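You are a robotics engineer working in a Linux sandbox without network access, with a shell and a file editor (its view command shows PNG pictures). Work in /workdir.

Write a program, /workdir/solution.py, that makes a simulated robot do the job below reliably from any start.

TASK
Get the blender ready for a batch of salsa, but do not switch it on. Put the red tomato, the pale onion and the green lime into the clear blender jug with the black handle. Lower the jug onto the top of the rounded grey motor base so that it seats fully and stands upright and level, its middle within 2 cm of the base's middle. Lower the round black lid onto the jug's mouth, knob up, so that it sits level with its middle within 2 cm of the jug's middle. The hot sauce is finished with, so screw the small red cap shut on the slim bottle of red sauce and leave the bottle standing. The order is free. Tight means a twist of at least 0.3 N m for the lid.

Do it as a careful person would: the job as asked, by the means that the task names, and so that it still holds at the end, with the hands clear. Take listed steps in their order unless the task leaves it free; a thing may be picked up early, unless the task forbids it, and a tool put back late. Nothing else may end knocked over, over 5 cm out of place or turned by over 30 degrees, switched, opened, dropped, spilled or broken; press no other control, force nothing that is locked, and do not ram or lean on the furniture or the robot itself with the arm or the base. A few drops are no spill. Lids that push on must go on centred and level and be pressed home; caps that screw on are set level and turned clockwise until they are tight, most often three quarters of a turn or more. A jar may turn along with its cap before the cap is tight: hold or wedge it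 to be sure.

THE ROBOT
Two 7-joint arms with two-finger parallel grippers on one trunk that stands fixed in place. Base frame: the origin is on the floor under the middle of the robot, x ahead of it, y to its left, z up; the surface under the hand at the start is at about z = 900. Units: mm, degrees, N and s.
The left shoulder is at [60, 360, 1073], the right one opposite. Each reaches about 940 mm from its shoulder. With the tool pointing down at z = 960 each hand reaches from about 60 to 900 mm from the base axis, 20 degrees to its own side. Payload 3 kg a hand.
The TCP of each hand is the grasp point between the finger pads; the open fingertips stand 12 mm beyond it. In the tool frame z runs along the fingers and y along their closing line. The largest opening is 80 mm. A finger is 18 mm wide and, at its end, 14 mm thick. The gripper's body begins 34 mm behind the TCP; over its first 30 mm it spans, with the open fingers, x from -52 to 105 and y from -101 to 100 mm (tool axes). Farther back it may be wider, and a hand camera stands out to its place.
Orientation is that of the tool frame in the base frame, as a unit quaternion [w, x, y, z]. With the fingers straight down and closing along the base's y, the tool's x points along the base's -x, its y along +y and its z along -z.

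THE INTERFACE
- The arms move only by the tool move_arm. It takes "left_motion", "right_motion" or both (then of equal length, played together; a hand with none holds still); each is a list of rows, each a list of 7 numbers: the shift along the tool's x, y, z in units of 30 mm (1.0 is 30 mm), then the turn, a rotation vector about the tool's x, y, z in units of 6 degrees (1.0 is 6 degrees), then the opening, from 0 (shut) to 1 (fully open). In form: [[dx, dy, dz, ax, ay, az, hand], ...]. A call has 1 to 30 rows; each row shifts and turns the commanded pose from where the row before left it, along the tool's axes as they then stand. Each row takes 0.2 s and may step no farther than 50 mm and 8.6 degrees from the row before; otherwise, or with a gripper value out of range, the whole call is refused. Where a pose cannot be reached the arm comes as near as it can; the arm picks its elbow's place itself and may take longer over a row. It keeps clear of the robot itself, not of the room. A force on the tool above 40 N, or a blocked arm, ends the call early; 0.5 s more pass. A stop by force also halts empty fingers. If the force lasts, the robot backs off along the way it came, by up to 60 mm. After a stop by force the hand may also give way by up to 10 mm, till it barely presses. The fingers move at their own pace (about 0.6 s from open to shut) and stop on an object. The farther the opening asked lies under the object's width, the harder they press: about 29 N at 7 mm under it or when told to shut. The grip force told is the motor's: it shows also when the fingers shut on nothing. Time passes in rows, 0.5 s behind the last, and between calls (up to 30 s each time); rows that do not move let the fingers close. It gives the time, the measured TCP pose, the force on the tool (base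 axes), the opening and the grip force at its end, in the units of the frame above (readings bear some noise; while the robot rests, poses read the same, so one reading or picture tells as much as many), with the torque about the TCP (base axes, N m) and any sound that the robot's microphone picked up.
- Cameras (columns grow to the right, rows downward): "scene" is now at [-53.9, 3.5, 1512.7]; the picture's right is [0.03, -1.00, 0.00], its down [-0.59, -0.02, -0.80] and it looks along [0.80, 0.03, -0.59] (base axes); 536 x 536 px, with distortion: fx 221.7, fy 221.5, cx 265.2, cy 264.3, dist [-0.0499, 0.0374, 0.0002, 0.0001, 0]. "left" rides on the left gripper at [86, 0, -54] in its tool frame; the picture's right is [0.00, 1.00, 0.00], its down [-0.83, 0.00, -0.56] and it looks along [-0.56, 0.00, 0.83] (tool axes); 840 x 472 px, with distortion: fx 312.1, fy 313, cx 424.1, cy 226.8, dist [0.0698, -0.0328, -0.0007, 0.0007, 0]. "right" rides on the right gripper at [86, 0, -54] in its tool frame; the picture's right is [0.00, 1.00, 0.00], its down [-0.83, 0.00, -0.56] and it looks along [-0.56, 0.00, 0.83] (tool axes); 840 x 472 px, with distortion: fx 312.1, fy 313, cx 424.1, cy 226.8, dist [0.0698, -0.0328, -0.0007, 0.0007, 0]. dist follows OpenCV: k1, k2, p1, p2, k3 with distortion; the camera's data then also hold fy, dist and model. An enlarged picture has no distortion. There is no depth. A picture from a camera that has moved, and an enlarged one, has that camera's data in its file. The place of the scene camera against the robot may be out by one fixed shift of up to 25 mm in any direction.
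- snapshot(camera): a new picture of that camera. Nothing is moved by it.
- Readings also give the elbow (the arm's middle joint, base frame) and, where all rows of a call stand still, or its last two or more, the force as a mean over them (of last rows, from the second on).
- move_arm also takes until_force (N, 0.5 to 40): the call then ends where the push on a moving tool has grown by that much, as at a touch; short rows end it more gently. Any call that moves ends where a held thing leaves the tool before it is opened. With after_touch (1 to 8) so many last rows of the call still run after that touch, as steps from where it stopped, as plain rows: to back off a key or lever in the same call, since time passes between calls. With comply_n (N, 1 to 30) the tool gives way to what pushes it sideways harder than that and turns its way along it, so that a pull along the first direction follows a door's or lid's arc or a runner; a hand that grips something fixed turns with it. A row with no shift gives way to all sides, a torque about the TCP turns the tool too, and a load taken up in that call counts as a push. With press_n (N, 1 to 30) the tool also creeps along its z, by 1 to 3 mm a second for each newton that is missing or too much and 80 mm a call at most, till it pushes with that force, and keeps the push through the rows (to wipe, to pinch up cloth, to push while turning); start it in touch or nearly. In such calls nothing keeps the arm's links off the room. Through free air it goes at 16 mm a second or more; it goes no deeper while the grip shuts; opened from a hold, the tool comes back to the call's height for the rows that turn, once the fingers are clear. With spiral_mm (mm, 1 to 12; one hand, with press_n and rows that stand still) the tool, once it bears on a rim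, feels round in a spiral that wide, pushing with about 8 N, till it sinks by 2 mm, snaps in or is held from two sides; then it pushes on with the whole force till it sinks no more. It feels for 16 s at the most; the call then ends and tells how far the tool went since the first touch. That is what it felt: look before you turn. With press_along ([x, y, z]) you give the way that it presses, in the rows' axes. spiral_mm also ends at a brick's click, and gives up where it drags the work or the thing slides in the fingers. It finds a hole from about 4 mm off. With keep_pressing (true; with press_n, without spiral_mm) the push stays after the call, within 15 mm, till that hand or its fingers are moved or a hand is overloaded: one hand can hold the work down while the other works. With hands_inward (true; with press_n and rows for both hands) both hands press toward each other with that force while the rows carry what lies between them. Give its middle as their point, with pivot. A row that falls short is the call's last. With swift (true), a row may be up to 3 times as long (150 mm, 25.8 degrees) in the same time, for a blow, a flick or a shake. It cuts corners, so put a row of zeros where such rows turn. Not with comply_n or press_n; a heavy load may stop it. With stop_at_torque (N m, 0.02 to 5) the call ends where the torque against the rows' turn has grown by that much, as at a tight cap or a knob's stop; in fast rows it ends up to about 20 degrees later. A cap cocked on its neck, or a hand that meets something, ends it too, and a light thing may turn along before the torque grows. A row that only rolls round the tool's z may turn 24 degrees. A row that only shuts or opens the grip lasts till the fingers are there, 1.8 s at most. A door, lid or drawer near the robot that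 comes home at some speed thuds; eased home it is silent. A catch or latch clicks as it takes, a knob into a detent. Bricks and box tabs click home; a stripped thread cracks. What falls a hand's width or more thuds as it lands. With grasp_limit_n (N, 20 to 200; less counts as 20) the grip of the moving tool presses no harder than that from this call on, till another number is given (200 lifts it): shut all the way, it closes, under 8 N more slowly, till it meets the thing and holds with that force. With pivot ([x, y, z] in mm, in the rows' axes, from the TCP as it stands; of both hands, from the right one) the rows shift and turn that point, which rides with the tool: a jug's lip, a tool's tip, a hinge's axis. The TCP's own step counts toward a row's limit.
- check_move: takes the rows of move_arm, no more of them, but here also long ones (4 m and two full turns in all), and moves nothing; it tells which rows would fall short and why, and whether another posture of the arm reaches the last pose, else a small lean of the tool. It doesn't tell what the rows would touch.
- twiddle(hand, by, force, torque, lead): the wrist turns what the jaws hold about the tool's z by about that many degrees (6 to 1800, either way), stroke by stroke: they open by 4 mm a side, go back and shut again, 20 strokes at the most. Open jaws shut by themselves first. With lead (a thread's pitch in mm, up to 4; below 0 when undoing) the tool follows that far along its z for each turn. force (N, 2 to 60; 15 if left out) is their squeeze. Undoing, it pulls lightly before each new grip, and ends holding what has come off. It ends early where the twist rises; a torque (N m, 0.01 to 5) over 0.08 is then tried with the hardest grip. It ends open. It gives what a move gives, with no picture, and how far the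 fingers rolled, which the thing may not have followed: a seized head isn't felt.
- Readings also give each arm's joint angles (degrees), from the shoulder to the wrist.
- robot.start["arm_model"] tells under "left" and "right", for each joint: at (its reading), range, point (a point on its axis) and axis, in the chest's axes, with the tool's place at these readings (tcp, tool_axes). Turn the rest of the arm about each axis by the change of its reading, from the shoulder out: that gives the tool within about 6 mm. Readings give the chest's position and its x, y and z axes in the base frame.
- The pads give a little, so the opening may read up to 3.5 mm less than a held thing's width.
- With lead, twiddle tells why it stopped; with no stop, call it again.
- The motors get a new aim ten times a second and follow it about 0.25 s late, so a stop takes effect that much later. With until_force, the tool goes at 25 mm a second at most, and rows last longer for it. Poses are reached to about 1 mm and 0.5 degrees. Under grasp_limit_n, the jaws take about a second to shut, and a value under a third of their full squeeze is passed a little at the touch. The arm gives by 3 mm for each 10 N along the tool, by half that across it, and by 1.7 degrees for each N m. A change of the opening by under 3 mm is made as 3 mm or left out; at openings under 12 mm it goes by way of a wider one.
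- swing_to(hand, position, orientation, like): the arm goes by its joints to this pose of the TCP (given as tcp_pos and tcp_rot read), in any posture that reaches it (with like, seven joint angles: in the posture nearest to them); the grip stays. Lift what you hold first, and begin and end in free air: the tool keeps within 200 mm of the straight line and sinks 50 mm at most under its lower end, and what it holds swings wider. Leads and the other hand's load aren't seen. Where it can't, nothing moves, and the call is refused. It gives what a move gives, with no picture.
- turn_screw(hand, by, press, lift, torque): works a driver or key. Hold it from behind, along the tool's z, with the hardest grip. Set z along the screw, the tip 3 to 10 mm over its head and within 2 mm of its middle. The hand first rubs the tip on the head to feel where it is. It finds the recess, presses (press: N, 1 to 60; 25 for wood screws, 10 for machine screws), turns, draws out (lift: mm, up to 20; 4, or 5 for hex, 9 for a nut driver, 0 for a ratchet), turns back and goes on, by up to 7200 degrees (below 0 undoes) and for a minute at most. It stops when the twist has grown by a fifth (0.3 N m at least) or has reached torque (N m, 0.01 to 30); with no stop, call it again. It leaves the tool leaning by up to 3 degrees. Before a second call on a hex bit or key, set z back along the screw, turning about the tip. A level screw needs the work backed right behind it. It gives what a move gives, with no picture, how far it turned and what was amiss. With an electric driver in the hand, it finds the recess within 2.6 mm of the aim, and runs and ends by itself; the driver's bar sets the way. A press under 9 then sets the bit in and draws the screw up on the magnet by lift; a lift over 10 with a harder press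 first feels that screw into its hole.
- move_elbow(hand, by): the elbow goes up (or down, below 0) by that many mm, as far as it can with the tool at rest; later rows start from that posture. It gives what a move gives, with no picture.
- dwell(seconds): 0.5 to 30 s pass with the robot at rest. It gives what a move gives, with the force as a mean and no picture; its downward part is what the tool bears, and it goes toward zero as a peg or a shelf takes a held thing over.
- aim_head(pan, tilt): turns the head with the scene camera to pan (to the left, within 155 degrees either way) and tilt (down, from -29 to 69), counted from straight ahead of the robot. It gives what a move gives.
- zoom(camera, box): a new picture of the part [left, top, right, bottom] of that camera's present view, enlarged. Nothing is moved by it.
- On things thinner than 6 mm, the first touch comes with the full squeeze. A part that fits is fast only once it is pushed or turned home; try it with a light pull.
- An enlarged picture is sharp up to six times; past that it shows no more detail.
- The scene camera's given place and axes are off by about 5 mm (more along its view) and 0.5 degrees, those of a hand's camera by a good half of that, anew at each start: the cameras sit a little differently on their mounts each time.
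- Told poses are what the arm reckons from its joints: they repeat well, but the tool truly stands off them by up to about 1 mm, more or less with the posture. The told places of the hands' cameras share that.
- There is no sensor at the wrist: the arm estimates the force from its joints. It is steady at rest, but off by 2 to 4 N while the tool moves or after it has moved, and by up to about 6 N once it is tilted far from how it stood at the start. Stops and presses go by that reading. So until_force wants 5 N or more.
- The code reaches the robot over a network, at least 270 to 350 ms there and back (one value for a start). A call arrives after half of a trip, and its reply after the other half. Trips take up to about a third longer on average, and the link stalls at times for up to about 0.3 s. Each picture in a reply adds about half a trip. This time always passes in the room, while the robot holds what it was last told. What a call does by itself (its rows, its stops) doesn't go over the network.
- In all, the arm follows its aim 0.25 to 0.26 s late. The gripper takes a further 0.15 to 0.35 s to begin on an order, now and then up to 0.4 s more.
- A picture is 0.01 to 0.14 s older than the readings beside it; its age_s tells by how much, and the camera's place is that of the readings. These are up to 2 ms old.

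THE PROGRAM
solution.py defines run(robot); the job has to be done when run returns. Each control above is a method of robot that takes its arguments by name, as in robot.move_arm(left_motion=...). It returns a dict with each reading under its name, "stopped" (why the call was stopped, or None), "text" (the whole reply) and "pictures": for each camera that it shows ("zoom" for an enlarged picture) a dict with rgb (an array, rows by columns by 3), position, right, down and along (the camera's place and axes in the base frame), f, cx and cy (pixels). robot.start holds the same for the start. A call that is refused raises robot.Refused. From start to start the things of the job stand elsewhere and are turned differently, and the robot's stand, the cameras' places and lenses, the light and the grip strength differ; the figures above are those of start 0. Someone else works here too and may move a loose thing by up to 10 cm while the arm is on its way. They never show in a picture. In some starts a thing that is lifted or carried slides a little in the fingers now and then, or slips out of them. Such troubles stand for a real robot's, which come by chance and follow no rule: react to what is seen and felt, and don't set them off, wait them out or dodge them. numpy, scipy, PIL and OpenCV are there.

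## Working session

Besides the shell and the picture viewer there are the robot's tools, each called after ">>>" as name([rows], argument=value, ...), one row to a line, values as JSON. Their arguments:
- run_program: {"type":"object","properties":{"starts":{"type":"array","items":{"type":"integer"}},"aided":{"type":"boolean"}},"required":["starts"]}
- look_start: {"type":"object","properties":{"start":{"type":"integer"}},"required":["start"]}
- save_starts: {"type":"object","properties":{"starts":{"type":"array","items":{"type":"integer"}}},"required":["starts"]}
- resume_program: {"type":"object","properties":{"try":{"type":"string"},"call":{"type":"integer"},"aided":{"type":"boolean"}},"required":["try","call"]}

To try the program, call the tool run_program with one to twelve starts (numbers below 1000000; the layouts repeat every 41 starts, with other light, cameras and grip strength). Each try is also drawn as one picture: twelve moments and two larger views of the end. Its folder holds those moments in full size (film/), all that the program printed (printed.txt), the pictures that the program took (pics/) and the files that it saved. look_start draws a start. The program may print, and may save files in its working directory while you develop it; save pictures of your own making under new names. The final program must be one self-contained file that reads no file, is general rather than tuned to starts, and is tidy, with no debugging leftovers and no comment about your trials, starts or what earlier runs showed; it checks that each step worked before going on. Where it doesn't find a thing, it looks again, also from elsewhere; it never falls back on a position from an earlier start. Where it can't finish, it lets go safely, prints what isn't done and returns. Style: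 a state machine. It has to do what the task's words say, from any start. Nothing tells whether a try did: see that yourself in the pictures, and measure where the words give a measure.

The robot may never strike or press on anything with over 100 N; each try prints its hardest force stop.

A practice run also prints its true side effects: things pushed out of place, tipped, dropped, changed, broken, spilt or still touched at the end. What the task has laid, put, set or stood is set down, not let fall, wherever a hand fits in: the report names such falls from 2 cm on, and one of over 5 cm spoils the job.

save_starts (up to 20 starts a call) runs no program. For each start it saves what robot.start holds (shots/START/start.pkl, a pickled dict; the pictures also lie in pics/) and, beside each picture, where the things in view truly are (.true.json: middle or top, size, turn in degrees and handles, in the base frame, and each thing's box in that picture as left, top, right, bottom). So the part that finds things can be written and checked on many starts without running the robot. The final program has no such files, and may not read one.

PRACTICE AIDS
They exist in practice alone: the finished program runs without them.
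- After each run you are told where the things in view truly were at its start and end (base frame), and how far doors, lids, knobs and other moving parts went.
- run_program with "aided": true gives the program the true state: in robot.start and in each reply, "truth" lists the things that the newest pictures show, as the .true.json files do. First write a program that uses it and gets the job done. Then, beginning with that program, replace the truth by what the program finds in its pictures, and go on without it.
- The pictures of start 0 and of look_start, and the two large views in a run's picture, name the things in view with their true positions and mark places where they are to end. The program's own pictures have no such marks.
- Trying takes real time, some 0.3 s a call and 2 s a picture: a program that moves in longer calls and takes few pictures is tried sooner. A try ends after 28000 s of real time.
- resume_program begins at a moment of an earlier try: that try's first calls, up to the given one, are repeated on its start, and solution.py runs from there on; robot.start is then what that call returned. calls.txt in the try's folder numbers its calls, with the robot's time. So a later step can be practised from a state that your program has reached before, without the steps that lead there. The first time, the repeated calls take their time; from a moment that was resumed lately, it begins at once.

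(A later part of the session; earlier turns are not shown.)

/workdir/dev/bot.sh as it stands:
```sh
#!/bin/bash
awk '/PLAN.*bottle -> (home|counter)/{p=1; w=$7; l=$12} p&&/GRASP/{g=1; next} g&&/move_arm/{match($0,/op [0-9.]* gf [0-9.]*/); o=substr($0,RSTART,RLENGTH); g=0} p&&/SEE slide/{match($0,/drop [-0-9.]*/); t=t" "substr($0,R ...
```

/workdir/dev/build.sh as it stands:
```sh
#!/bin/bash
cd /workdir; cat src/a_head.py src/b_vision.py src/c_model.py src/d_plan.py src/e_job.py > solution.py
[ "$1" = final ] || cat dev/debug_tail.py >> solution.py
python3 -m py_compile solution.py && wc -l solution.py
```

>>> run_program(starts=[3005,3006,3007,3008,3009,3010,3011,3012,3013,3014,3015,3016])

```text
start 3005: the program ran to its end; ended at 506 s after 233 calls; force stops 0; side effects: none; picture: runs/057_start3005/film.png
truly, at the start (base frame, mm): tomato middle [397.0, -169.0, 925.0], turned 168.0 degrees; blender jug middle [854.0, 121.0, 1003.0], turned -90.0 degrees; onion middle [398.0, 99.0, 939.0], turned 3.0 degrees; lime middle [402.0, -74.0, 923.0], turned -93.0 degrees; blender middle [587.0, -67.0, 975.0], turned 3.0 degrees; blender lid middle [471.0, 272.0, 919.0], turned -86.0 degrees; hot sauce bottle middle [564.0, -215.0, 991.0], turned 99.0 degrees; blender drive middle [587.0, -67.0, 1046.0], turned to -0.4 degrees (shut 0.0, open 180.0); blender speed dial middle [592.0, -159.0, 985.0], turned to 0.0 degrees (shut 0.0, open 120.0); microwave time dial middle [433.0, 412.0, 1057.0], turned to 0.0 degrees (shut 0.0, open 330.0)
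truly, at the end (base frame, mm): tomato middle [587.0, -40.0, 1161.0], turned 167.0 degrees; blender jug middle [559.0, -66.0, 1153.0], turned 173.0 degrees; onion middle [604.0, -70.0, 1119.0], turned -25.0 degrees; lime middle [547.0, -68.0, 1130.0], turned -60.0 degrees; blender middle [587.0, -67.0, 975.0], turned 3.0 degrees; blender lid middle [582.0, -68.0, 1262.0], turned -83.0 degrees; hot sauce bottle middle [563.0, -214.0, 991.0], turned 103.0 degrees; microwave time dial middle [433.0, 412.0, 1057.0], turned to 0.0 degrees (shut 0.0, open 330.0); lid middle [563.0, -214.0, 1078.0], turned 3.0 degrees
truly, parts that move: blender drive turns from 0 (shut) to 180 (open) degrees: -0.4 at the start, -0.4 to -0.4 on the way, -0.4 at the end; blender speed dial turns from 0 (shut) to 120 (open) degrees: 0 at the start, 0 to 0 on the way, 0 at the end; microwave time dial turns from 0 (shut) to 330 (open) degrees: 0 at the start, 0 to 0 on the way, 0 at the end; right wall cupboard door turns from 0 (shut) to 108 (open) degrees: 0 at the start, 0 to 0 on the way, 0 at the end; left wall cupboard door turns from 0 (shut) to 108 (open) degrees: 0 at the start, 0 to 0 on the way, 0 at the end; microwave start button slides from 0 (shut) to 2 (open) mm: -0 at the start, -0 to -0 on the way, -0 at the end; microwave stop button slides from 0 (shut) to 2 (open) mm: -0 at the start, -0 to -0 on the way, -0 at the end; right steel cupboard sliding door slides from 0 (shut) to 440 (open) mm: 0 at the start, 0 to 0 on the way, 0 at the end
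reach: the lid is not where it was expected
The blender is ready and the sauce is shut.

start 3006: the program ran to its end; ended at 568 s after 275 calls; force stops 0; side effects: none; picture: runs/057_start3006/film.png
truly, at the start (base frame, mm): tomato middle [536.0, -237.0, 925.0], turned -177.0 degrees; blender jug middle [912.0, 37.0, 1003.0], turned -90.0 degrees; onion middle [511.0, -12.0, 939.0], turned 64.0 degrees; lime middle [471.0, -126.0, 923.0], turned 30.0 degrees; blender middle [701.0, -59.0, 975.0], turned 128.0 degrees; blender lid middle [568.0, 226.0, 919.0], turned 64.0 degrees; hot sauce bottle middle [635.0, -234.0, 991.0], turned 66.0 degrees; microwave time dial middle [483.0, 361.0, 1057.0], turned to 0.0 degrees (shut 0.0, open 330.0)
truly, at the end (base frame, mm): tomato middle [704.0, -59.0, 1177.0], turned -87.0 degrees; blender jug middle [680.0, -77.0, 1153.0], turned -145.0 degrees; onion middle [680.0, -61.0, 1119.0], turned 122.0 degrees; lime middle [738.0, -68.0, 1140.0], turned -178.0 degrees; blender middle [701.0, -59.0, 975.0], turned 128.0 degrees; blender lid middle [702.0, -62.0, 1262.0], turned 32.0 degrees; hot sauce bottle middle [632.0, -233.0, 991.0], turned 121.0 degrees; microwave time dial middle [483.0, 361.0, 1057.0], turned to 0.0 degrees (shut 0.0, open 330.0)
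truly, parts that move: microwave time dial turns from 0 (shut) to 330 (open) degrees: 0 at the start, 0 to 0 on the way, 0 at the end; blender drive turns from 0 (shut) to 180 (open) degrees: 0.5 at the start, 0.5 to 0.5 on the way, 0.5 at the end; blender speed dial turns from 0 (shut) to 120 (open) degrees: 0 at the start, 0 to 0 on the way, 0 at the end; microwave start button slides from 0 (shut) to 2 (open) mm: -0 at the start, -0 to -0 on the way, -0 at the end; microwave stop button slides from 0 (shut) to 2 (open) mm: -0 at the start, -0 to -0 on the way, -0 at the end; right steel cupboard sliding door slides from 0 (shut) to 440 (open) mm: 0 at the start, 0 to 0 on the way, 0 at the end; microwave door turns from 0 (shut) to 100 (open) degrees: 0 at the start, 0 to 0 on the way, 0 at the end; microwave turntable turns from 0 (shut) to 90 (open) degrees: 0 at the start, 0 to 0 on the way, 0 at the end
reach: the lid is not where it was expected
The blender is ready and the sauce is shut.

start 3007: the program ran to its end; ended at 421 s after 193 calls; force stops 0; side effects: none; picture: runs/057_start3007/film.png
truly, at the start (base frame, mm): tomato middle [421.0, -267.0, 925.0], turned 40.0 degrees; blender jug middle [821.0, 118.0, 1003.0], turned -90.0 degrees; onion middle [591.0, 93.0, 939.0], turned 108.0 degrees; lime middle [409.0, 3.0, 923.0], turned 83.0 degrees; blender middle [592.0, -89.0, 975.0], turned -26.0 degrees; blender lid middle [425.0, 214.0, 919.0], turned -94.0 degrees; hot sauce bottle middle [640.0, -278.0, 991.0], turned -79.0 degrees; microwave time dial middle [433.0, 362.0, 1057.0], turned to 0.0 degrees (shut 0.0, open 330.0); blender drive middle [592.0, -89.0, 1046.0], turned to -0.0 degrees (shut 0.0,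 open 180.0); blender speed dial middle [551.0, -172.0, 985.0], turned to 0.0 degrees (shut 0.0, open 120.0); microwave start button middle [442.0, 340.0, 949.0], slid to -0.0 (shut 0.0, open 2.0); microwave stop button middle [442.0, 384.0, 949.0], slid to -0.0 (shut 0.0, open 2.0)
truly, at the end (base frame, mm): tomato middle [606.0, -65.0, 1163.0], turned 112.0 degrees; blender jug middle [571.0, -105.0, 1153.0], turned -145.0 degrees; onion middle [571.0, -88.0, 1119.0], turned 126.0 degrees; lime middle [623.0, -110.0, 1135.0], turned 65.0 degrees; blender middle [592.0, -89.0, 975.0], turned -26.0 degrees; blender lid middle [591.0, -90.0, 1262.0], turned -115.0 degrees; hot sauce bottle middle [639.0, -278.0, 991.0], turned -79.0 degrees; microwave time dial middle [433.0, 362.0, 1057.0], turned to 0.0 degrees (shut 0.0, open 330.0)
truly, parts that move: microwave time dial turns from 0 (shut) to 330 (open) degrees: 0 at the start, 0 to 0 on the way, 0 at the end; blender drive turns from 0 (shut) to 180 (open) degrees: -0 at the start, -0 to -0 on the way, -0 at the end; blender speed dial turns from 0 (shut) to 120 (open) degrees: 0 at the start, 0 to 0 on the way, 0 at the end; microwave start button slides from 0 (shut) to 2 (open) mm: -0 at the start, -0 to -0 on the way, -0 at the end; microwave stop button slides from 0 (shut) to 2 (open) mm: -0 at the start, -0 to -0 on the way, -0 at the end; microwave door turns from 0 (shut) to 100 (open) degrees: 0 at the start, 0 to 0 on the way, 0 at the end; right steel cupboard sliding door slides from 0 (shut) to 440 (open) mm: 0 at the start, 0 to 0 on the way, 0 at the end; microwave turntable turns from 0 (shut) to 90 (open) degrees: 0 at the start, 0 to 0 on the way, 0 at the end
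The blender is ready and the sauce is shut.

start 3008: the program ran to its end; ended at 442 s after 206 calls; force stops 0; side effects: none; picture: runs/057_start3008/film.png
truly, at the start (base frame, mm): tomato middle [397.0, -219.0, 925.0], turned -73.0 degrees; blender jug middle [658.0, 138.0, 1003.0], turned -90.0 degrees; onion middle [458.0, -38.0, 939.0], turned -5.0 degrees; lime middle [485.0, -164.0, 923.0], turned -94.0 degrees; blender middle [701.0, -106.0, 975.0], turned 29.0 degrees; blender lid middle [468.0, 111.0, 919.0], turned -6.0 degrees; hot sauce bottle middle [547.0, -291.0, 991.0], turned 11.0 degrees; microwave time dial middle [433.0, 312.0, 1057.0], turned to 0.0 degrees (shut 0.0, open 330.0); blender drive middle [701.0, -106.0, 1046.0], turned to -0.0 degrees (shut 0.0, open 180.0); microwave start button middle [442.0, 290.0, 949.0], slid to -0.0 (shut 0.0, open 2.0)
truly, at the end (base frame, mm): tomato middle [729.0, -120.0, 1166.0], turned -90.0 degrees; blender jug middle [683.0, -123.0, 1153.0], turned -144.0 degrees; onion middle [715.0, -89.0, 1119.0], turned -16.0 degrees; lime middle [676.0, -132.0, 1143.0], turned -63.0 degrees; blender middle [701.0, -106.0, 975.0], turned 29.0 degrees; blender lid middle [704.0, -110.0, 1262.0], turned -7.0 degrees; hot sauce bottle middle [546.0, -290.0, 991.0], turned 10.0 degrees; microwave time dial middle [433.0, 312.0, 1057.0], turned to 0.0 degrees (shut 0.0, open 330.0); lid middle [546.0, -290.0, 1078.0], turned 7.0 degrees; microwave door middle [458.0, 556.0, 1051.0], turned to 0.0 degrees (shut 0.0, open 100.0)
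truly, parts that move: microwave time dial turns from 0 (shut) to 330 (open) degrees: 0 at the start, 0 to 0 on the way, 0 at the end; blender drive turns from 0 (shut) to 180 (open) degrees: -0 at the start, -0 to -0 on the way, 0 at the end; microwave start button slides from 0 (shut) to 2 (open) mm: -0 at the start, -0 to -0 on the way, -0 at the end; microwave door turns from 0 (shut) to 100 (open) degrees: 0 at the start, 0 to 0 on the way, 0 at the end; blender speed dial turns from 0 (shut) to 120 (open) degrees: 0 at the start, 0 to 0 on the way, 0 at the end; microwave stop button slides from 0 (shut) to 2 (open) mm: -0 at the start, -0 to -0 on the way, -0 at the end; microwave turntable turns from 0 (shut) to 90 (open) degrees: 0 at the start, 0 to 0 on the way, 0 at the end; right steel cupboard sliding door slides from 0 (shut) to 440 (open) mm: 0 at the start, 0 to 0 on the way, 0 at the end
The blender is ready and the sauce is shut.

start 3009: the program ran to its end; ended at 505 s after 216 calls; force stops 0; side effects: none; picture: runs/057_start3009/film.png
truly, at the start (base frame, mm): tomato middle [575.0, -165.0, 925.0], turned 119.0 degrees; blender jug middle [769.0, 138.0, 1003.0], turned -90.0 degrees; onion middle [589.0, 45.0, 939.0], turned -99.0 degrees; lime middle [575.0, -51.0, 923.0], turned -1.0 degrees; blender middle [733.0, -131.0, 975.0], turned -178.0 degrees; blender lid middle [423.0, 167.0, 919.0], turned -2.0 degrees; hot sauce bottle middle [465.0, -247.0, 991.0], turned -113.0 degrees; blender drive middle [733.0, -131.0, 1046.0], turned to -0.0 degrees (shut 0.0, open 180.0); microwave time dial middle [433.0, 361.0, 1057.0], turned to 0.0 degrees (shut 0.0, open 330.0)
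truly, at the end (base frame, mm): tomato middle [759.0, -145.0, 1162.0], turned 73.0 degrees; blender jug middle [709.0, -145.0, 1153.0], turned -159.0 degrees; onion middle [745.0, -118.0, 1119.0], turned -101.0 degrees; lime middle [714.0, -169.0, 1130.0], turned -15.0 degrees; blender middle [733.0, -131.0, 975.0], turned -178.0 degrees; blender lid middle [733.0, -137.0, 1262.0], turned -6.0 degrees; hot sauce bottle middle [462.0, -248.0, 991.0], turned -114.0 degrees; lid middle [462.0, -248.0, 1078.0], turned 19.0 degrees; microwave time dial middle [433.0, 361.0, 1057.0], turned to 0.0 degrees (shut 0.0, open 330.0)
truly, parts that move: blender drive turns from 0 (shut) to 180 (open) degrees: -0 at the start, -0 to -0 on the way, 0 at the end; microwave time dial turns from 0 (shut) to 330 (open) degrees: 0 at the start, 0 to 0 on the way, 0 at the end; blender speed dial turns from 0 (shut) to 120 (open) degrees: 0 at the start, 0 to 0 on the way, 0 at the end; microwave start button slides from 0 (shut) to 2 (open) mm: -0 at the start, -0 to -0 on the way, -0 at the end; microwave stop button slides from 0 (shut) to 2 (open) mm: -0 at the start, -0 to -0 on the way, -0 at the end; microwave turntable turns from 0 (shut) to 90 (open) degrees: 0 at the start, 0 to 0 on the way, 0 at the end; right steel cupboard sliding door slides from 0 (shut) to 440 (open) mm: 0 at the start, 0 to 0 on the way, 0 at the end; microwave door turns from 0 (shut) to 100 (open) degrees: 0 at the start, 0 to 0 on the way, 0 at the end
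The blender is ready and the sauce is shut.

start 3010: the program ran to its end; ended at 449 s after 206 calls; force stops 0; side effects: none; picture: runs/057_start3010/film.png
truly, at the start (base frame, mm): tomato middle [485.0, -294.0, 925.0], turned -173.0 degrees; blender jug middle [657.0, 137.0, 1003.0], turned -90.0 degrees; onion middle [451.0, -49.0, 939.0], turned -61.0 degrees; lime middle [412.0, -171.0, 923.0], turned 126.0 degrees; blender middle [732.0, -164.0, 975.0], turned -167.0 degrees; blender lid middle [467.0, 159.0, 919.0], turned 158.0 degrees; hot sauce bottle middle [497.0, -164.0, 991.0], turned -130.0 degrees; microwave time dial middle [433.0, 312.0, 1057.0], turned to 0.0 degrees (shut 0.0, open 330.0); microwave start button middle [442.0, 290.0, 949.0], slid to -0.0 (shut 0.0, open 2.0); blender drive middle [732.0, -164.0, 1046.0], turned to -0.0 degrees (shut 0.0, open 180.0)
truly, at the end (base frame, mm): tomato middle [746.0, -188.0, 1162.0], turned -133.0 degrees; blender jug middle [709.0, -182.0, 1153.0], turned -140.0 degrees; onion middle [706.0, -169.0, 1119.0], turned -62.0 degrees; lime middle [762.0, -149.0, 1132.0], turned 148.0 degrees; blender middle [732.0, -164.0, 975.0], turned -167.0 degrees; blender lid middle [728.0, -166.0, 1262.0], turned 122.0 degrees; hot sauce bottle middle [494.0, -163.0, 991.0], turned -133.0 degrees; microwave time dial middle [433.0, 312.0, 1057.0], turned to 0.0 degrees (shut 0.0, open 330.0); lid middle [494.0, -163.0, 1078.0], turned 92.0 degrees; microwave door middle [458.0, 556.0, 1051.0], turned to 0.0 degrees (shut 0.0, open 100.0)
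truly, parts that move: microwave time dial turns from 0 (shut) to 330 (open) degrees: 0 at the start, 0 to 0 on the way, 0 at the end; microwave start button slides from 0 (shut) to 2 (open) mm: -0 at the start, -0 to -0 on the way, -0 at the end; blender drive turns from 0 (shut) to 180 (open) degrees: -0 at the start, -0 to -0 on the way, -0 at the end; microwave door turns from 0 (shut) to 100 (open) degrees: 0 at the start, 0 to 0 on the way, 0 at the end; blender speed dial turns from 0 (shut) to 120 (open) degrees: 0 at the start, 0 to 0 on the way, 0 at the end; microwave stop button slides from 0 (shut) to 2 (open) mm: -0 at the start, -0 to -0 on the way, -0 at the end; microwave turntable turns from 0 (shut) to 90 (open) degrees: 0 at the start, 0 to 0 on the way, 0 at the end; right steel cupboard sliding door slides from 0 (shut) to 440 (open) mm: 0 at the start, 0 to 0 on the way, 0 at the end
The blender is ready and the sauce is shut.

start 3011: the program ran to its end; ended at 596 s after 271 calls; force stops 0; side effects: none; picture: runs/057_start3011/film.png
truly, at the start (base frame, mm): tomato middle [408.0, -180.0, 925.0], turned -40.0 degrees; blender jug middle [645.0, 75.0, 1003.0], turned -90.0 degrees; onion middle [621.0, -99.0, 939.0], turned 106.0 degrees; lime middle [457.0, -73.0, 923.0], turned 102.0 degrees; blender middle [851.0, -26.0, 975.0], turned 39.0 degrees; blender lid middle [471.0, 225.0, 919.0], turned 88.0 degrees; hot sauce bottle middle [638.0, -251.0, 991.0], turned -14.0 degrees; microwave time dial middle [433.0, 362.0, 1057.0], turned to 0.0 degrees (shut 0.0, open 330.0)
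truly, at the end (base frame, mm): tomato middle [848.0, 1.0, 1163.0], turned -130.0 degrees; blender jug middle [835.0, -49.0, 1153.0], turned -123.0 degrees; onion middle [869.0, -34.0, 1119.0], turned 155.0 degrees; lime middle [811.0, -31.0, 1140.0], turned -34.0 degrees; blender middle [851.0, -26.0, 975.0], turned 39.0 degrees; blender lid middle [851.0, -27.0, 1262.0], turned 82.0 degrees; hot sauce bottle middle [644.0, -248.0, 991.0], turned -21.0 degrees; microwave time dial middle [433.0, 362.0, 1057.0], turned to 0.0 degrees (shut 0.0, open 330.0)
truly, parts that move: microwave time dial turns from 0 (shut) to 330 (open) degrees: 0 at the start, 0 to 0 on the way, 0 at the end; blender drive turns from 0 (shut) to 180 (open) degrees: -0 at the start, -0 to -0 on the way, 0 at the end; microwave start button slides from 0 (shut) to 2 (open) mm: -0 at the start, -0 to -0 on the way, -0 at the end; microwave stop button slides from 0 (shut) to 2 (open) mm: -0 at the start, -0 to -0 on the way, -0 at the end; microwave door turns from 0 (shut) to 100 (open) degrees: 0 at the start, 0 to 0 on the way, 0 at the end; microwave turntable turns from 0 (shut) to 90 (open) degrees: 0 at the start, 0 to 0 on the way, 0 at the end; blender speed dial turns from 0 (shut) to 120 (open) degrees: 0 at the start, 0 to 0 on the way, 0 at the end; right steel cupboard sliding door slides from 0 (shut) to 440 (open) mm: 0 at the start, 0 to 0 on the way, 0 at the end
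The blender is ready and the sauce is shut.

start 3012: the program ran to its end; ended at 450 s after 206 calls; force stops 0; side effects: none; picture: runs/057_start3012/film.png
truly, at the start (base frame, mm): tomato middle [458.0, -147.0, 925.0], turned -17.0 degrees; blender jug middle [760.0, 195.0, 1003.0], turned -90.0 degrees; onion middle [571.0, -19.0, 939.0], turned -156.0 degrees; lime middle [456.0, -8.0, 923.0], turned -126.0 degrees; blender middle [810.0, -36.0, 975.0], turned 176.0 degrees; blender lid middle [482.0, 231.0, 919.0], turned 94.0 degrees; hot sauce bottle middle [599.0, -169.0, 991.0], turned 57.0 degrees
truly, at the end (base frame, mm): tomato middle [822.0, -11.0, 1169.0], turned 43.0 degrees; blender jug middle [799.0, -60.0, 1153.0], turned -109.0 degrees; onion middle [789.0, -24.0, 1119.0], turned -104.0 degrees; lime middle [837.0, -54.0, 1138.0], turned -12.0 degrees; blender middle [810.0, -36.0, 975.0], turned 176.0 degrees; blender lid middle [807.0, -37.0, 1262.0], turned 108.0 degrees; hot sauce bottle middle [599.0, -171.0, 991.0], turned 60.0 degrees; microwave time dial middle [483.0, 412.0, 1057.0], turned to 0.0 degrees (shut 0.0, open 330.0)
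truly, parts that move: microwave time dial turns from 0 (shut) to 330 (open) degrees: 0 at the start, 0 to 0 on the way, 0 at the end; blender drive turns from 0 (shut) to 180 (open) degrees: -0 at the start, -0 to -0 on the way, -0 at the end; blender speed dial turns from 0 (shut) to 120 (open) degrees: 0 at the start, 0 to 0 on the way, 0 at the end; microwave start button slides from 0 (shut) to 2 (open) mm: -0 at the start, -0 to -0 on the way, -0 at the end; microwave stop button slides from 0 (shut) to 2 (open) mm: -0 at the start, -0 to -0 on the way, -0 at the end; microwave turntable turns from 0 (shut) to 90 (open) degrees: 0 at the start, 0 to 0 on the way, 0 at the end; microwave door turns from 0 (shut) to 100 (open) degrees: 0 at the start, 0 to 0 on the way, 0 at the end; right steel cupboard sliding door slides from 0 (shut) to 440 (open) mm: 0 at the start, 0 to 0 on the way, 0 at the end
carry: the motor base has moved
The blender is ready and the sauce is shut.

start 3013: the program ran to its end; ended at 561 s after 243 calls; force stops 0; side effects: none; picture: runs/057_start3013/film.png
truly, at the start (base frame, mm): tomato middle [451.0, -173.0, 925.0], turned 5.0 degrees; blender jug middle [795.0, 233.0, 1003.0], turned -90.0 degrees; onion middle [394.0, 140.0, 939.0], turned 155.0 degrees; lime middle [409.0, 7.0, 923.0], turned 9.0 degrees; blender middle [678.0, -29.0, 975.0], turned -91.0 degrees; blender lid middle [431.0, 319.0, 919.0], turned 87.0 degrees; hot sauce bottle middle [493.0, -27.0, 991.0], turned -23.0 degrees; microwave time dial middle [383.0, 462.0, 1057.0], turned to 0.0 degrees (shut 0.0, open 330.0); microwave start button middle [392.0, 440.0, 949.0], slid to -0.0 (shut 0.0, open 2.0); microwave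 stop button middle [392.0, 484.0, 949.0], slid to -0.0 (shut 0.0, open 2.0)
truly, at the end (base frame, mm): tomato middle [689.0, -1.0, 1160.0], turned -43.0 degrees; blender jug middle [685.0, -54.0, 1153.0], turned -79.0 degrees; onion middle [700.0, -38.0, 1119.0], turned 61.0 degrees; lime middle [643.0, -28.0, 1139.0], turned 88.0 degrees; blender middle [678.0, -29.0, 975.0], turned -91.0 degrees; blender lid middle [679.0, -29.0, 1262.0], turned 50.0 degrees; hot sauce bottle middle [494.0, -27.0, 991.0], turned -56.0 degrees; microwave time dial middle [383.0, 462.0, 1057.0], turned to 0.0 degrees (shut 0.0, open 330.0)
truly, parts that move: microwave time dial turns from 0 (shut) to 330 (open) degrees: 0 at the start, 0 to 0 on the way, 0 at the end; microwave start button slides from 0 (shut) to 2 (open) mm: -0 at the start, -0 to -0 on the way, -0 at the end; microwave stop button slides from 0 (shut) to 2 (open) mm: -0 at the start, -0 to -0 on the way, -0 at the end; blender speed dial turns from 0 (shut) to 120 (open) degrees: 0 at the start, 0 to 0 on the way, 0 at the end; blender drive turns from 0 (shut) to 180 (open) degrees: -0 at the start, -0 to -0 on the way, 0 at the end; right wall cupboard door turns from 0 (shut) to 108 (open) degrees: 0 at the start, 0 to 0 on the way, 0 at the end; right steel cupboard sliding door slides from 0 (shut) to 440 (open) mm: 0 at the start, 0 to 0 on the way, 0 at the end; microwave door turns from 0 (shut) to 100 (open) degrees: 0 at the start, 0 to 0 on the way, 0 at the end
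The blender is ready and the sauce is shut.

start 3014: the program ran to its end; ended at 526 s after 243 calls; force stops 0; side effects: none; picture: runs/057_start3014/film.png
truly, at the start (base frame, mm): tomato middle [484.0, -245.0, 925.0], turned -123.0 degrees; blender jug middle [685.0, 143.0, 1003.0], turned -90.0 degrees; onion middle [408.0, 54.0, 939.0], turned -91.0 degrees; lime middle [492.0, -97.0, 923.0], turned 7.0 degrees; blender middle [796.0, -97.0, 975.0], turned -83.0 degrees; blender lid middle [451.0, 214.0, 919.0], turned 28.0 degrees; hot sauce bottle middle [795.0, -249.0, 991.0], turned 57.0 degrees; microwave time dial middle [433.0, 362.0, 1057.0], turned to 0.0 degrees (shut 0.0, open 330.0)
truly, at the end (base frame, mm): tomato middle [821.0, -85.0, 1159.0], turned -28.0 degrees; blender jug middle [770.0, -99.0, 1153.0], turned -176.0 degrees; onion middle [781.0, -80.0, 1119.0], turned -85.0 degrees; lime middle [795.0, -135.0, 1136.0], turned 16.0 degrees; blender middle [796.0, -97.0, 975.0], turned -83.0 degrees; blender lid middle [797.0, -97.0, 1262.0], turned 22.0 degrees; hot sauce bottle middle [796.0, -247.0, 991.0], turned 41.0 degrees; microwave time dial middle [433.0, 362.0, 1057.0], turned to 0.0 degrees (shut 0.0, open 330.0)
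truly, parts that move: microwave time dial turns from 0 (shut) to 330 (open) degrees: 0 at the start, 0 to 0 on the way, 0 at the end; blender drive turns from 0 (shut) to 180 (open) degrees: -0 at the start, -0 to -0 on the way, 0 at the end; blender speed dial turns from 0 (shut) to 120 (open) degrees: 0 at the start, 0 to 0 on the way, 0 at the end; microwave start button slides from 0 (shut) to 2 (open) mm: -0 at the start, -0 to -0 on the way, -0 at the end; microwave stop button slides from 0 (shut) to 2 (open) mm: -0 at the start, -0 to -0 on the way, -0 at the end; right steel cupboard sliding door slides from 0 (shut) to 440 (open) mm: 0 at the start, 0 to 0 on the way, 0 at the end; microwave door turns from 0 (shut) to 100 (open) degrees: 0 at the start, 0 to 0 on the way, 0 at the end; microwave turntable turns from 0 (shut) to 90 (open) degrees: 0 at the start, 0 to 0 on the way, 0 at the end
The blender is ready and the sauce is shut.

start 3015: the program ran to its end; ended at 554 s after 268 calls; force stops 0; side effects: none; picture: runs/057_start3015/film.png
truly, at the start (base frame, mm): tomato middle [511.0, -182.0, 925.0], turned 158.0 degrees; blender jug middle [735.0, 156.0, 1003.0], turned -90.0 degrees; onion middle [509.0, 44.0, 939.0], turned -24.0 degrees; lime middle [592.0, -81.0, 923.0], turned 42.0 degrees; blender middle [762.0, -66.0, 975.0], turned 22.0 degrees; blender lid middle [560.0, 180.0, 919.0], turned -90.0 degrees; hot sauce bottle middle [908.0, -223.0, 991.0], turned 19.0 degrees; microwave time dial middle [533.0, 362.0, 1057.0], turned to 0.0 degrees (shut 0.0, open 330.0); microwave start button middle [542.0, 340.0, 949.0], slid to -0.0 (shut 0.0, open 2.0)
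truly, at the end (base frame, mm): tomato middle [754.0, -61.0, 1168.0], turned 45.0 degrees; blender jug middle [741.0, -83.0, 1153.0], turned -141.0 degrees; onion middle [740.0, -64.0, 1119.0], turned -36.0 degrees; lime middle [797.0, -74.0, 1132.0], turned 100.0 degrees; blender middle [762.0, -66.0, 975.0], turned 22.0 degrees; blender lid middle [761.0, -68.0, 1262.0], turned -95.0 degrees; hot sauce bottle middle [888.0, -222.0, 991.0], turned 47.0 degrees; microwave time dial middle [533.0, 362.0, 1057.0], turned to 0.0 degrees (shut 0.0, open 330.0)
truly, parts that move: microwave time dial turns from 0 (shut) to 330 (open) degrees: 0 at the start, 0 to 0 on the way, 0 at the end; microwave start button slides from 0 (shut) to 2 (open) mm: -0 at the start, -0 to -0 on the way, -0 at the end; blender drive turns from 0 (shut) to 180 (open) degrees: -0 at the start, -0 to -0 on the way, -0 at the end; blender speed dial turns from 0 (shut) to 120 (open) degrees: 0 at the start, 0 to 0 on the way, 0 at the end; microwave stop button slides from 0 (shut) to 2 (open) mm: -0 at the start, -0 to -0 on the way, -0 at the end; microwave door turns from 0 (shut) to 100 (open) degrees: 0 at the start, 0 to 0 on the way, 0 at the end; microwave turntable turns from 0 (shut) to 90 (open) degrees: 0 at the start, 0 to 0 on the way, 0 at the end; right steel cupboard sliding door slides from 0 (shut) to 440 (open) mm: 0 at the start, 0 to 0 on the way, 0 at the end
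carry: the right hand fell short of its pose
recover: the right hand fell short of its pose
The blender is ready and the sauce is shut.

start 3016: the program ran to its end; ended at 425 s after 190 calls; force stops 0; side effects: none; picture: runs/057_start3016/film.png
truly, at the start (base frame, mm): tomato middle [550.0, -190.0, 925.0], turned -16.0 degrees; blender jug middle [659.0, 95.0, 1003.0], turned -90.0 degrees; onion middle [409.0, -62.0, 939.0], turned 114.0 degrees; lime middle [457.0, -173.0, 923.0], turned 133.0 degrees; blender middle [751.0, -163.0, 975.0], turned 13.0 degrees; blender lid middle [451.0, 171.0, 919.0], turned 122.0 degrees; hot sauce bottle middle [517.0, -298.0, 991.0], turned -168.0 degrees; microwave time dial middle [433.0, 311.0, 1057.0], turned to 0.0 degrees (shut 0.0, open 330.0); microwave start button middle [442.0, 289.0, 949.0], slid to -0.0 (shut 0.0, open 2.0); blender drive middle [751.0, -163.0, 1046.0], turned to -0.0 degrees (shut 0.0, open 180.0); microwave stop button middle [442.0, 333.0, 949.0], slid to -0.0 (shut 0.0, open 2.0); blender speed dial middle [772.0, -253.0, 985.0], turned to 0.0 degrees (shut 0.0, open 120.0)
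truly, at the end (base frame, mm): tomato middle [778.0, -168.0, 1163.0], turned 163.0 degrees; blender jug middle [759.0, -187.0, 1153.0], turned -71.0 degrees; onion middle [741.0, -185.0, 1119.0], turned 173.0 degrees; lime middle [765.0, -129.0, 1130.0], turned 172.0 degrees; blender middle [751.0, -163.0, 975.0], turned 13.0 degrees; blender lid middle [751.0, -165.0, 1262.0], turned 106.0 degrees; hot sauce bottle middle [518.0, -298.0, 991.0], turned -168.0 degrees; microwave time dial middle [433.0, 311.0, 1057.0], turned to 0.0 degrees (shut 0.0, open 330.0); lid middle [518.0, -298.0, 1078.0], turned 12.0 degrees; microwave door middle [458.0, 556.0, 1051.0], turned to 0.0 degrees (shut 0.0, open 100.0)
truly, parts that move: microwave time dial turns from 0 (shut) to 330 (open) degrees: 0 at the start, 0 to 0 on the way, 0 at the end; microwave start button slides from 0 (shut) to 2 (open) mm: -0 at the start, -0 to -0 on the way, -0 at the end; blender drive turns from 0 (shut) to 180 (open) degrees: -0 at the start, -0 to -0 on the way, 0 at the end; microwave stop button slides from 0 (shut) to 2 (open) mm: -0 at the start, -0 to -0 on the way, -0 at the end; blender speed dial turns from 0 (shut) to 120 (open) degrees: 0 at the start, 0 to 0 on the way, 0 at the end; microwave door turns from 0 (shut) to 100 (open) degrees: 0 at the start, 0 to 0 on the way, 0 at the end; microwave turntable turns from 0 (shut) to 90 (open) degrees: 0 at the start, 0 to 0 on the way, 0 at the end; right steel cupboard sliding door slides from 0 (shut) to 440 (open) mm: 0 at the start, 0 to 0 on the way, 0 at the end
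The blender is ready and the sauce is shut.
```

```bash
cd /workdir; cat > dev/caps.py <<'E'
import cv2,glob,json,sys,numpy as np
ims=[]
for d in sorted(glob.glob(f'/workdir/runs/{sys.argv[1]}_start*')):
    F=sorted([f for f in glob.glob(d+'/pics/*.png') if '/000_' not in f],key=lambda f:int(f.split('/')[-1].split('_')[0]))
    L=[l.split() for l in open(d+'/calls.txt') if l[0].isdigit()]
    snaps=[int(l[0]) for l in L if l[-1]=='snapshot']; tw=[int(l[0]) for l in L if l[-1]=='twiddle']
    if not tw: print(d,'no twiddle'); continue
    c=min(s for s in snaps if s>tw[-1]); im=cv2.imread(F[snaps.index(c)])[110:310,345:505].copy()
    cv2.putText(im,d.split('start')[-1],(3,16),0,.55,(0,255,255),1); ims.append(im)
while len(ims)%6: ims.append(0*ims[0])
cv2.imwrite('/workdir/v/a.png',np.vstack([np.hstack(ims[i:i+6]) for i in range(0,len(ims),6)]))
E
python3 dev/caps.py 057
```

```text
(no output)
```

View /workdir/v/a.png

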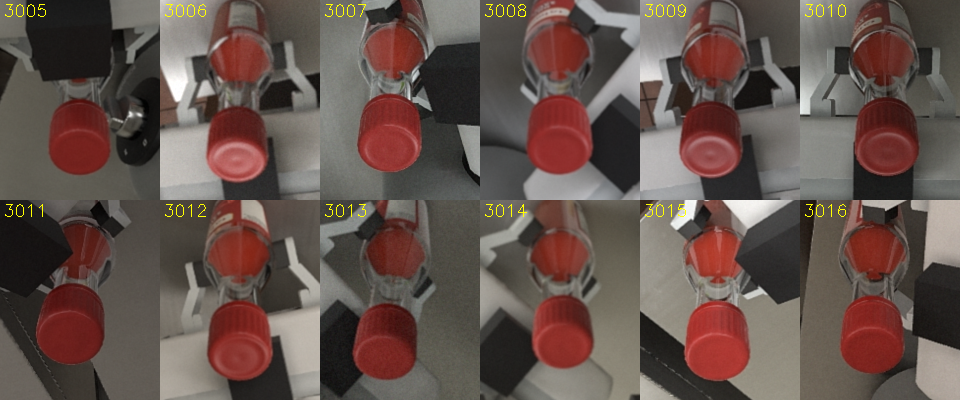

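```bash
cd /workdir; dev/build.sh
```

```text
1735 solution.py
```

>>> run_program(starts=[3015], aided=true)

```text
start 3015: the program ran to its end; ended at 507 s after 246 calls; force stops 0; side effects: none; picture: runs/058_start3015/film.png
truly, at the start (base frame, mm): tomato middle [511.0, -182.0, 925.0], turned 158.0 degrees; blender jug middle [735.0, 156.0, 1003.0], turned -90.0 degrees; onion middle [509.0, 44.0, 939.0], turned -24.0 degrees; lime middle [592.0, -81.0, 923.0], turned 42.0 degrees; blender middle [762.0, -66.0, 975.0], turned 22.0 degrees; blender lid middle [560.0, 180.0, 919.0], turned -90.0 degrees; hot sauce bottle middle [908.0, -223.0, 991.0], turned 19.0 degrees; microwave time dial middle [533.0, 362.0, 1057.0], turned to 0.0 degrees (shut 0.0, open 330.0); microwave start button middle [542.0, 340.0, 949.0], slid to -0.0 (shut 0.0, open 2.0)
truly, at the end (base frame, mm): tomato middle [790.0, -64.0, 1164.0], turned 160.0 degrees; blender jug middle [760.0, -90.0, 1153.0], turned -94.0 degrees; onion middle [757.0, -86.0, 1119.0], turned 5.0 degrees; lime middle [769.0, -29.0, 1130.0], turned -172.0 degrees; blender middle [762.0, -66.0, 975.0], turned 22.0 degrees; blender lid middle [762.0, -65.0, 1262.0], turned -93.0 degrees; hot sauce bottle middle [898.0, -224.0, 991.0], turned -12.0 degrees; microwave time dial middle [533.0, 362.0, 1057.0], turned to 0.0 degrees (shut 0.0, open 330.0)
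truly, parts that move: microwave time dial turns from 0 (shut) to 330 (open) degrees: 0 at the start, 0 to 0 on the way, 0 at the end; microwave start button slides from 0 (shut) to 2 (open) mm: -0 at the start, -0 to -0 on the way, -0 at the end; blender drive turns from 0 (shut) to 180 (open) degrees: -0 at the start, -0 to -0 on the way, -0 at the end; blender speed dial turns from 0 (shut) to 120 (open) degrees: 0 at the start, 0 to 0 on the way, 0 at the end; microwave stop button slides from 0 (shut) to 2 (open) mm: -0 at the start, -0 to -0 on the way, -0 at the end; microwave door turns from 0 (shut) to 100 (open) degrees: 0 at the start, 0 to 0 on the way, 0 at the end; microwave turntable turns from 0 (shut) to 90 (open) degrees: 0 at the start, 0 to 0 on the way, 0 at the end; right steel cupboard sliding door slides from 0 (shut) to 440 (open) mm: 0 at the start, 0 to 0 on the way, 0 at the end
The blender is ready and the sauce is shut.
```

```bash
cd /workdir; dev/build.sh final; d=$(ls -d runs/*start3015 | tail -1); grep "PLAN" $d/log.txt | cut -c1-140;  grep -B7 -A1 TROUBLE $d/log.txt | sed 's/op [0-9.]* gf [0-9.]*//; s/   */ /g' | cut -c1-170 | head -30
```

```text
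1662 solution.py
  4   16.9 PLAN cap bottle -> counter right cost 17 lean -24.0 place [ 904.6 -222.1 1062. ] end [ 674.7 -208.3 1062. ] cpu 14
 31   88.8 PLAN cap cap -> bottle right cost 29 lean -25.0 place [ 797.7 -249.4  918.2] end [ 674.9 -207.9 1101.2] cpu 1
 58  133.4 PLAN cap bottle -> held left cost 5 lean None place [ 670.2 -207.8  987. ] end None cpu 0
 93  221.5 PLAN cap bottle -> home right cost 13 lean -24.0 place [ 673.  -204.9 1073. ] end [ 898.5 -223.1 1073. ] cpu 1
120  262.6 PLAN cap jug -> base right cost 29 lean -20.0 place [ 672.8  204.4 1084.6] end [ 701.3  -33.3 1234.6] cpu 5
152  316.5 PLAN cap onion -> jug right cost 31 lean 40.0 place [502.8  45.6 935.8] end [ 759.8  -66.  1266.3] cpu 2
174  360.4 PLAN cap lime -> jug right cost 53 lean -15.0 place [590.1 -80.2 923. ] end [ 765.   -65.7 1254.2] cpu 2
197  408.4 PLAN cap tomato -> jug right cost 43 lean -15.0 place [ 510.1 -182.2  922.9] end [ 765.6  -64.2 1270.5] cpu 2
219  453.4 PLAN cap lid -> jug right cost 23 lean 35.0 place [556.8 179.2 941.5] end [ 762.9  -65.4 1296.5] cpu 2
```

```bash
cd /workdir && cmp solution.py dev/final_v2.py && echo same && wc -l solution.py && ls runs | tail -15
```

```text
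same
1662 solution.py
055_start2059
056_start2059
057_start3005
057_start3006
057_start3007
057_start3008
057_start3009
057_start3010
057_start3011
057_start3012
057_start3013
057_start3014
057_start3015
057_start3016
058_start3015
```

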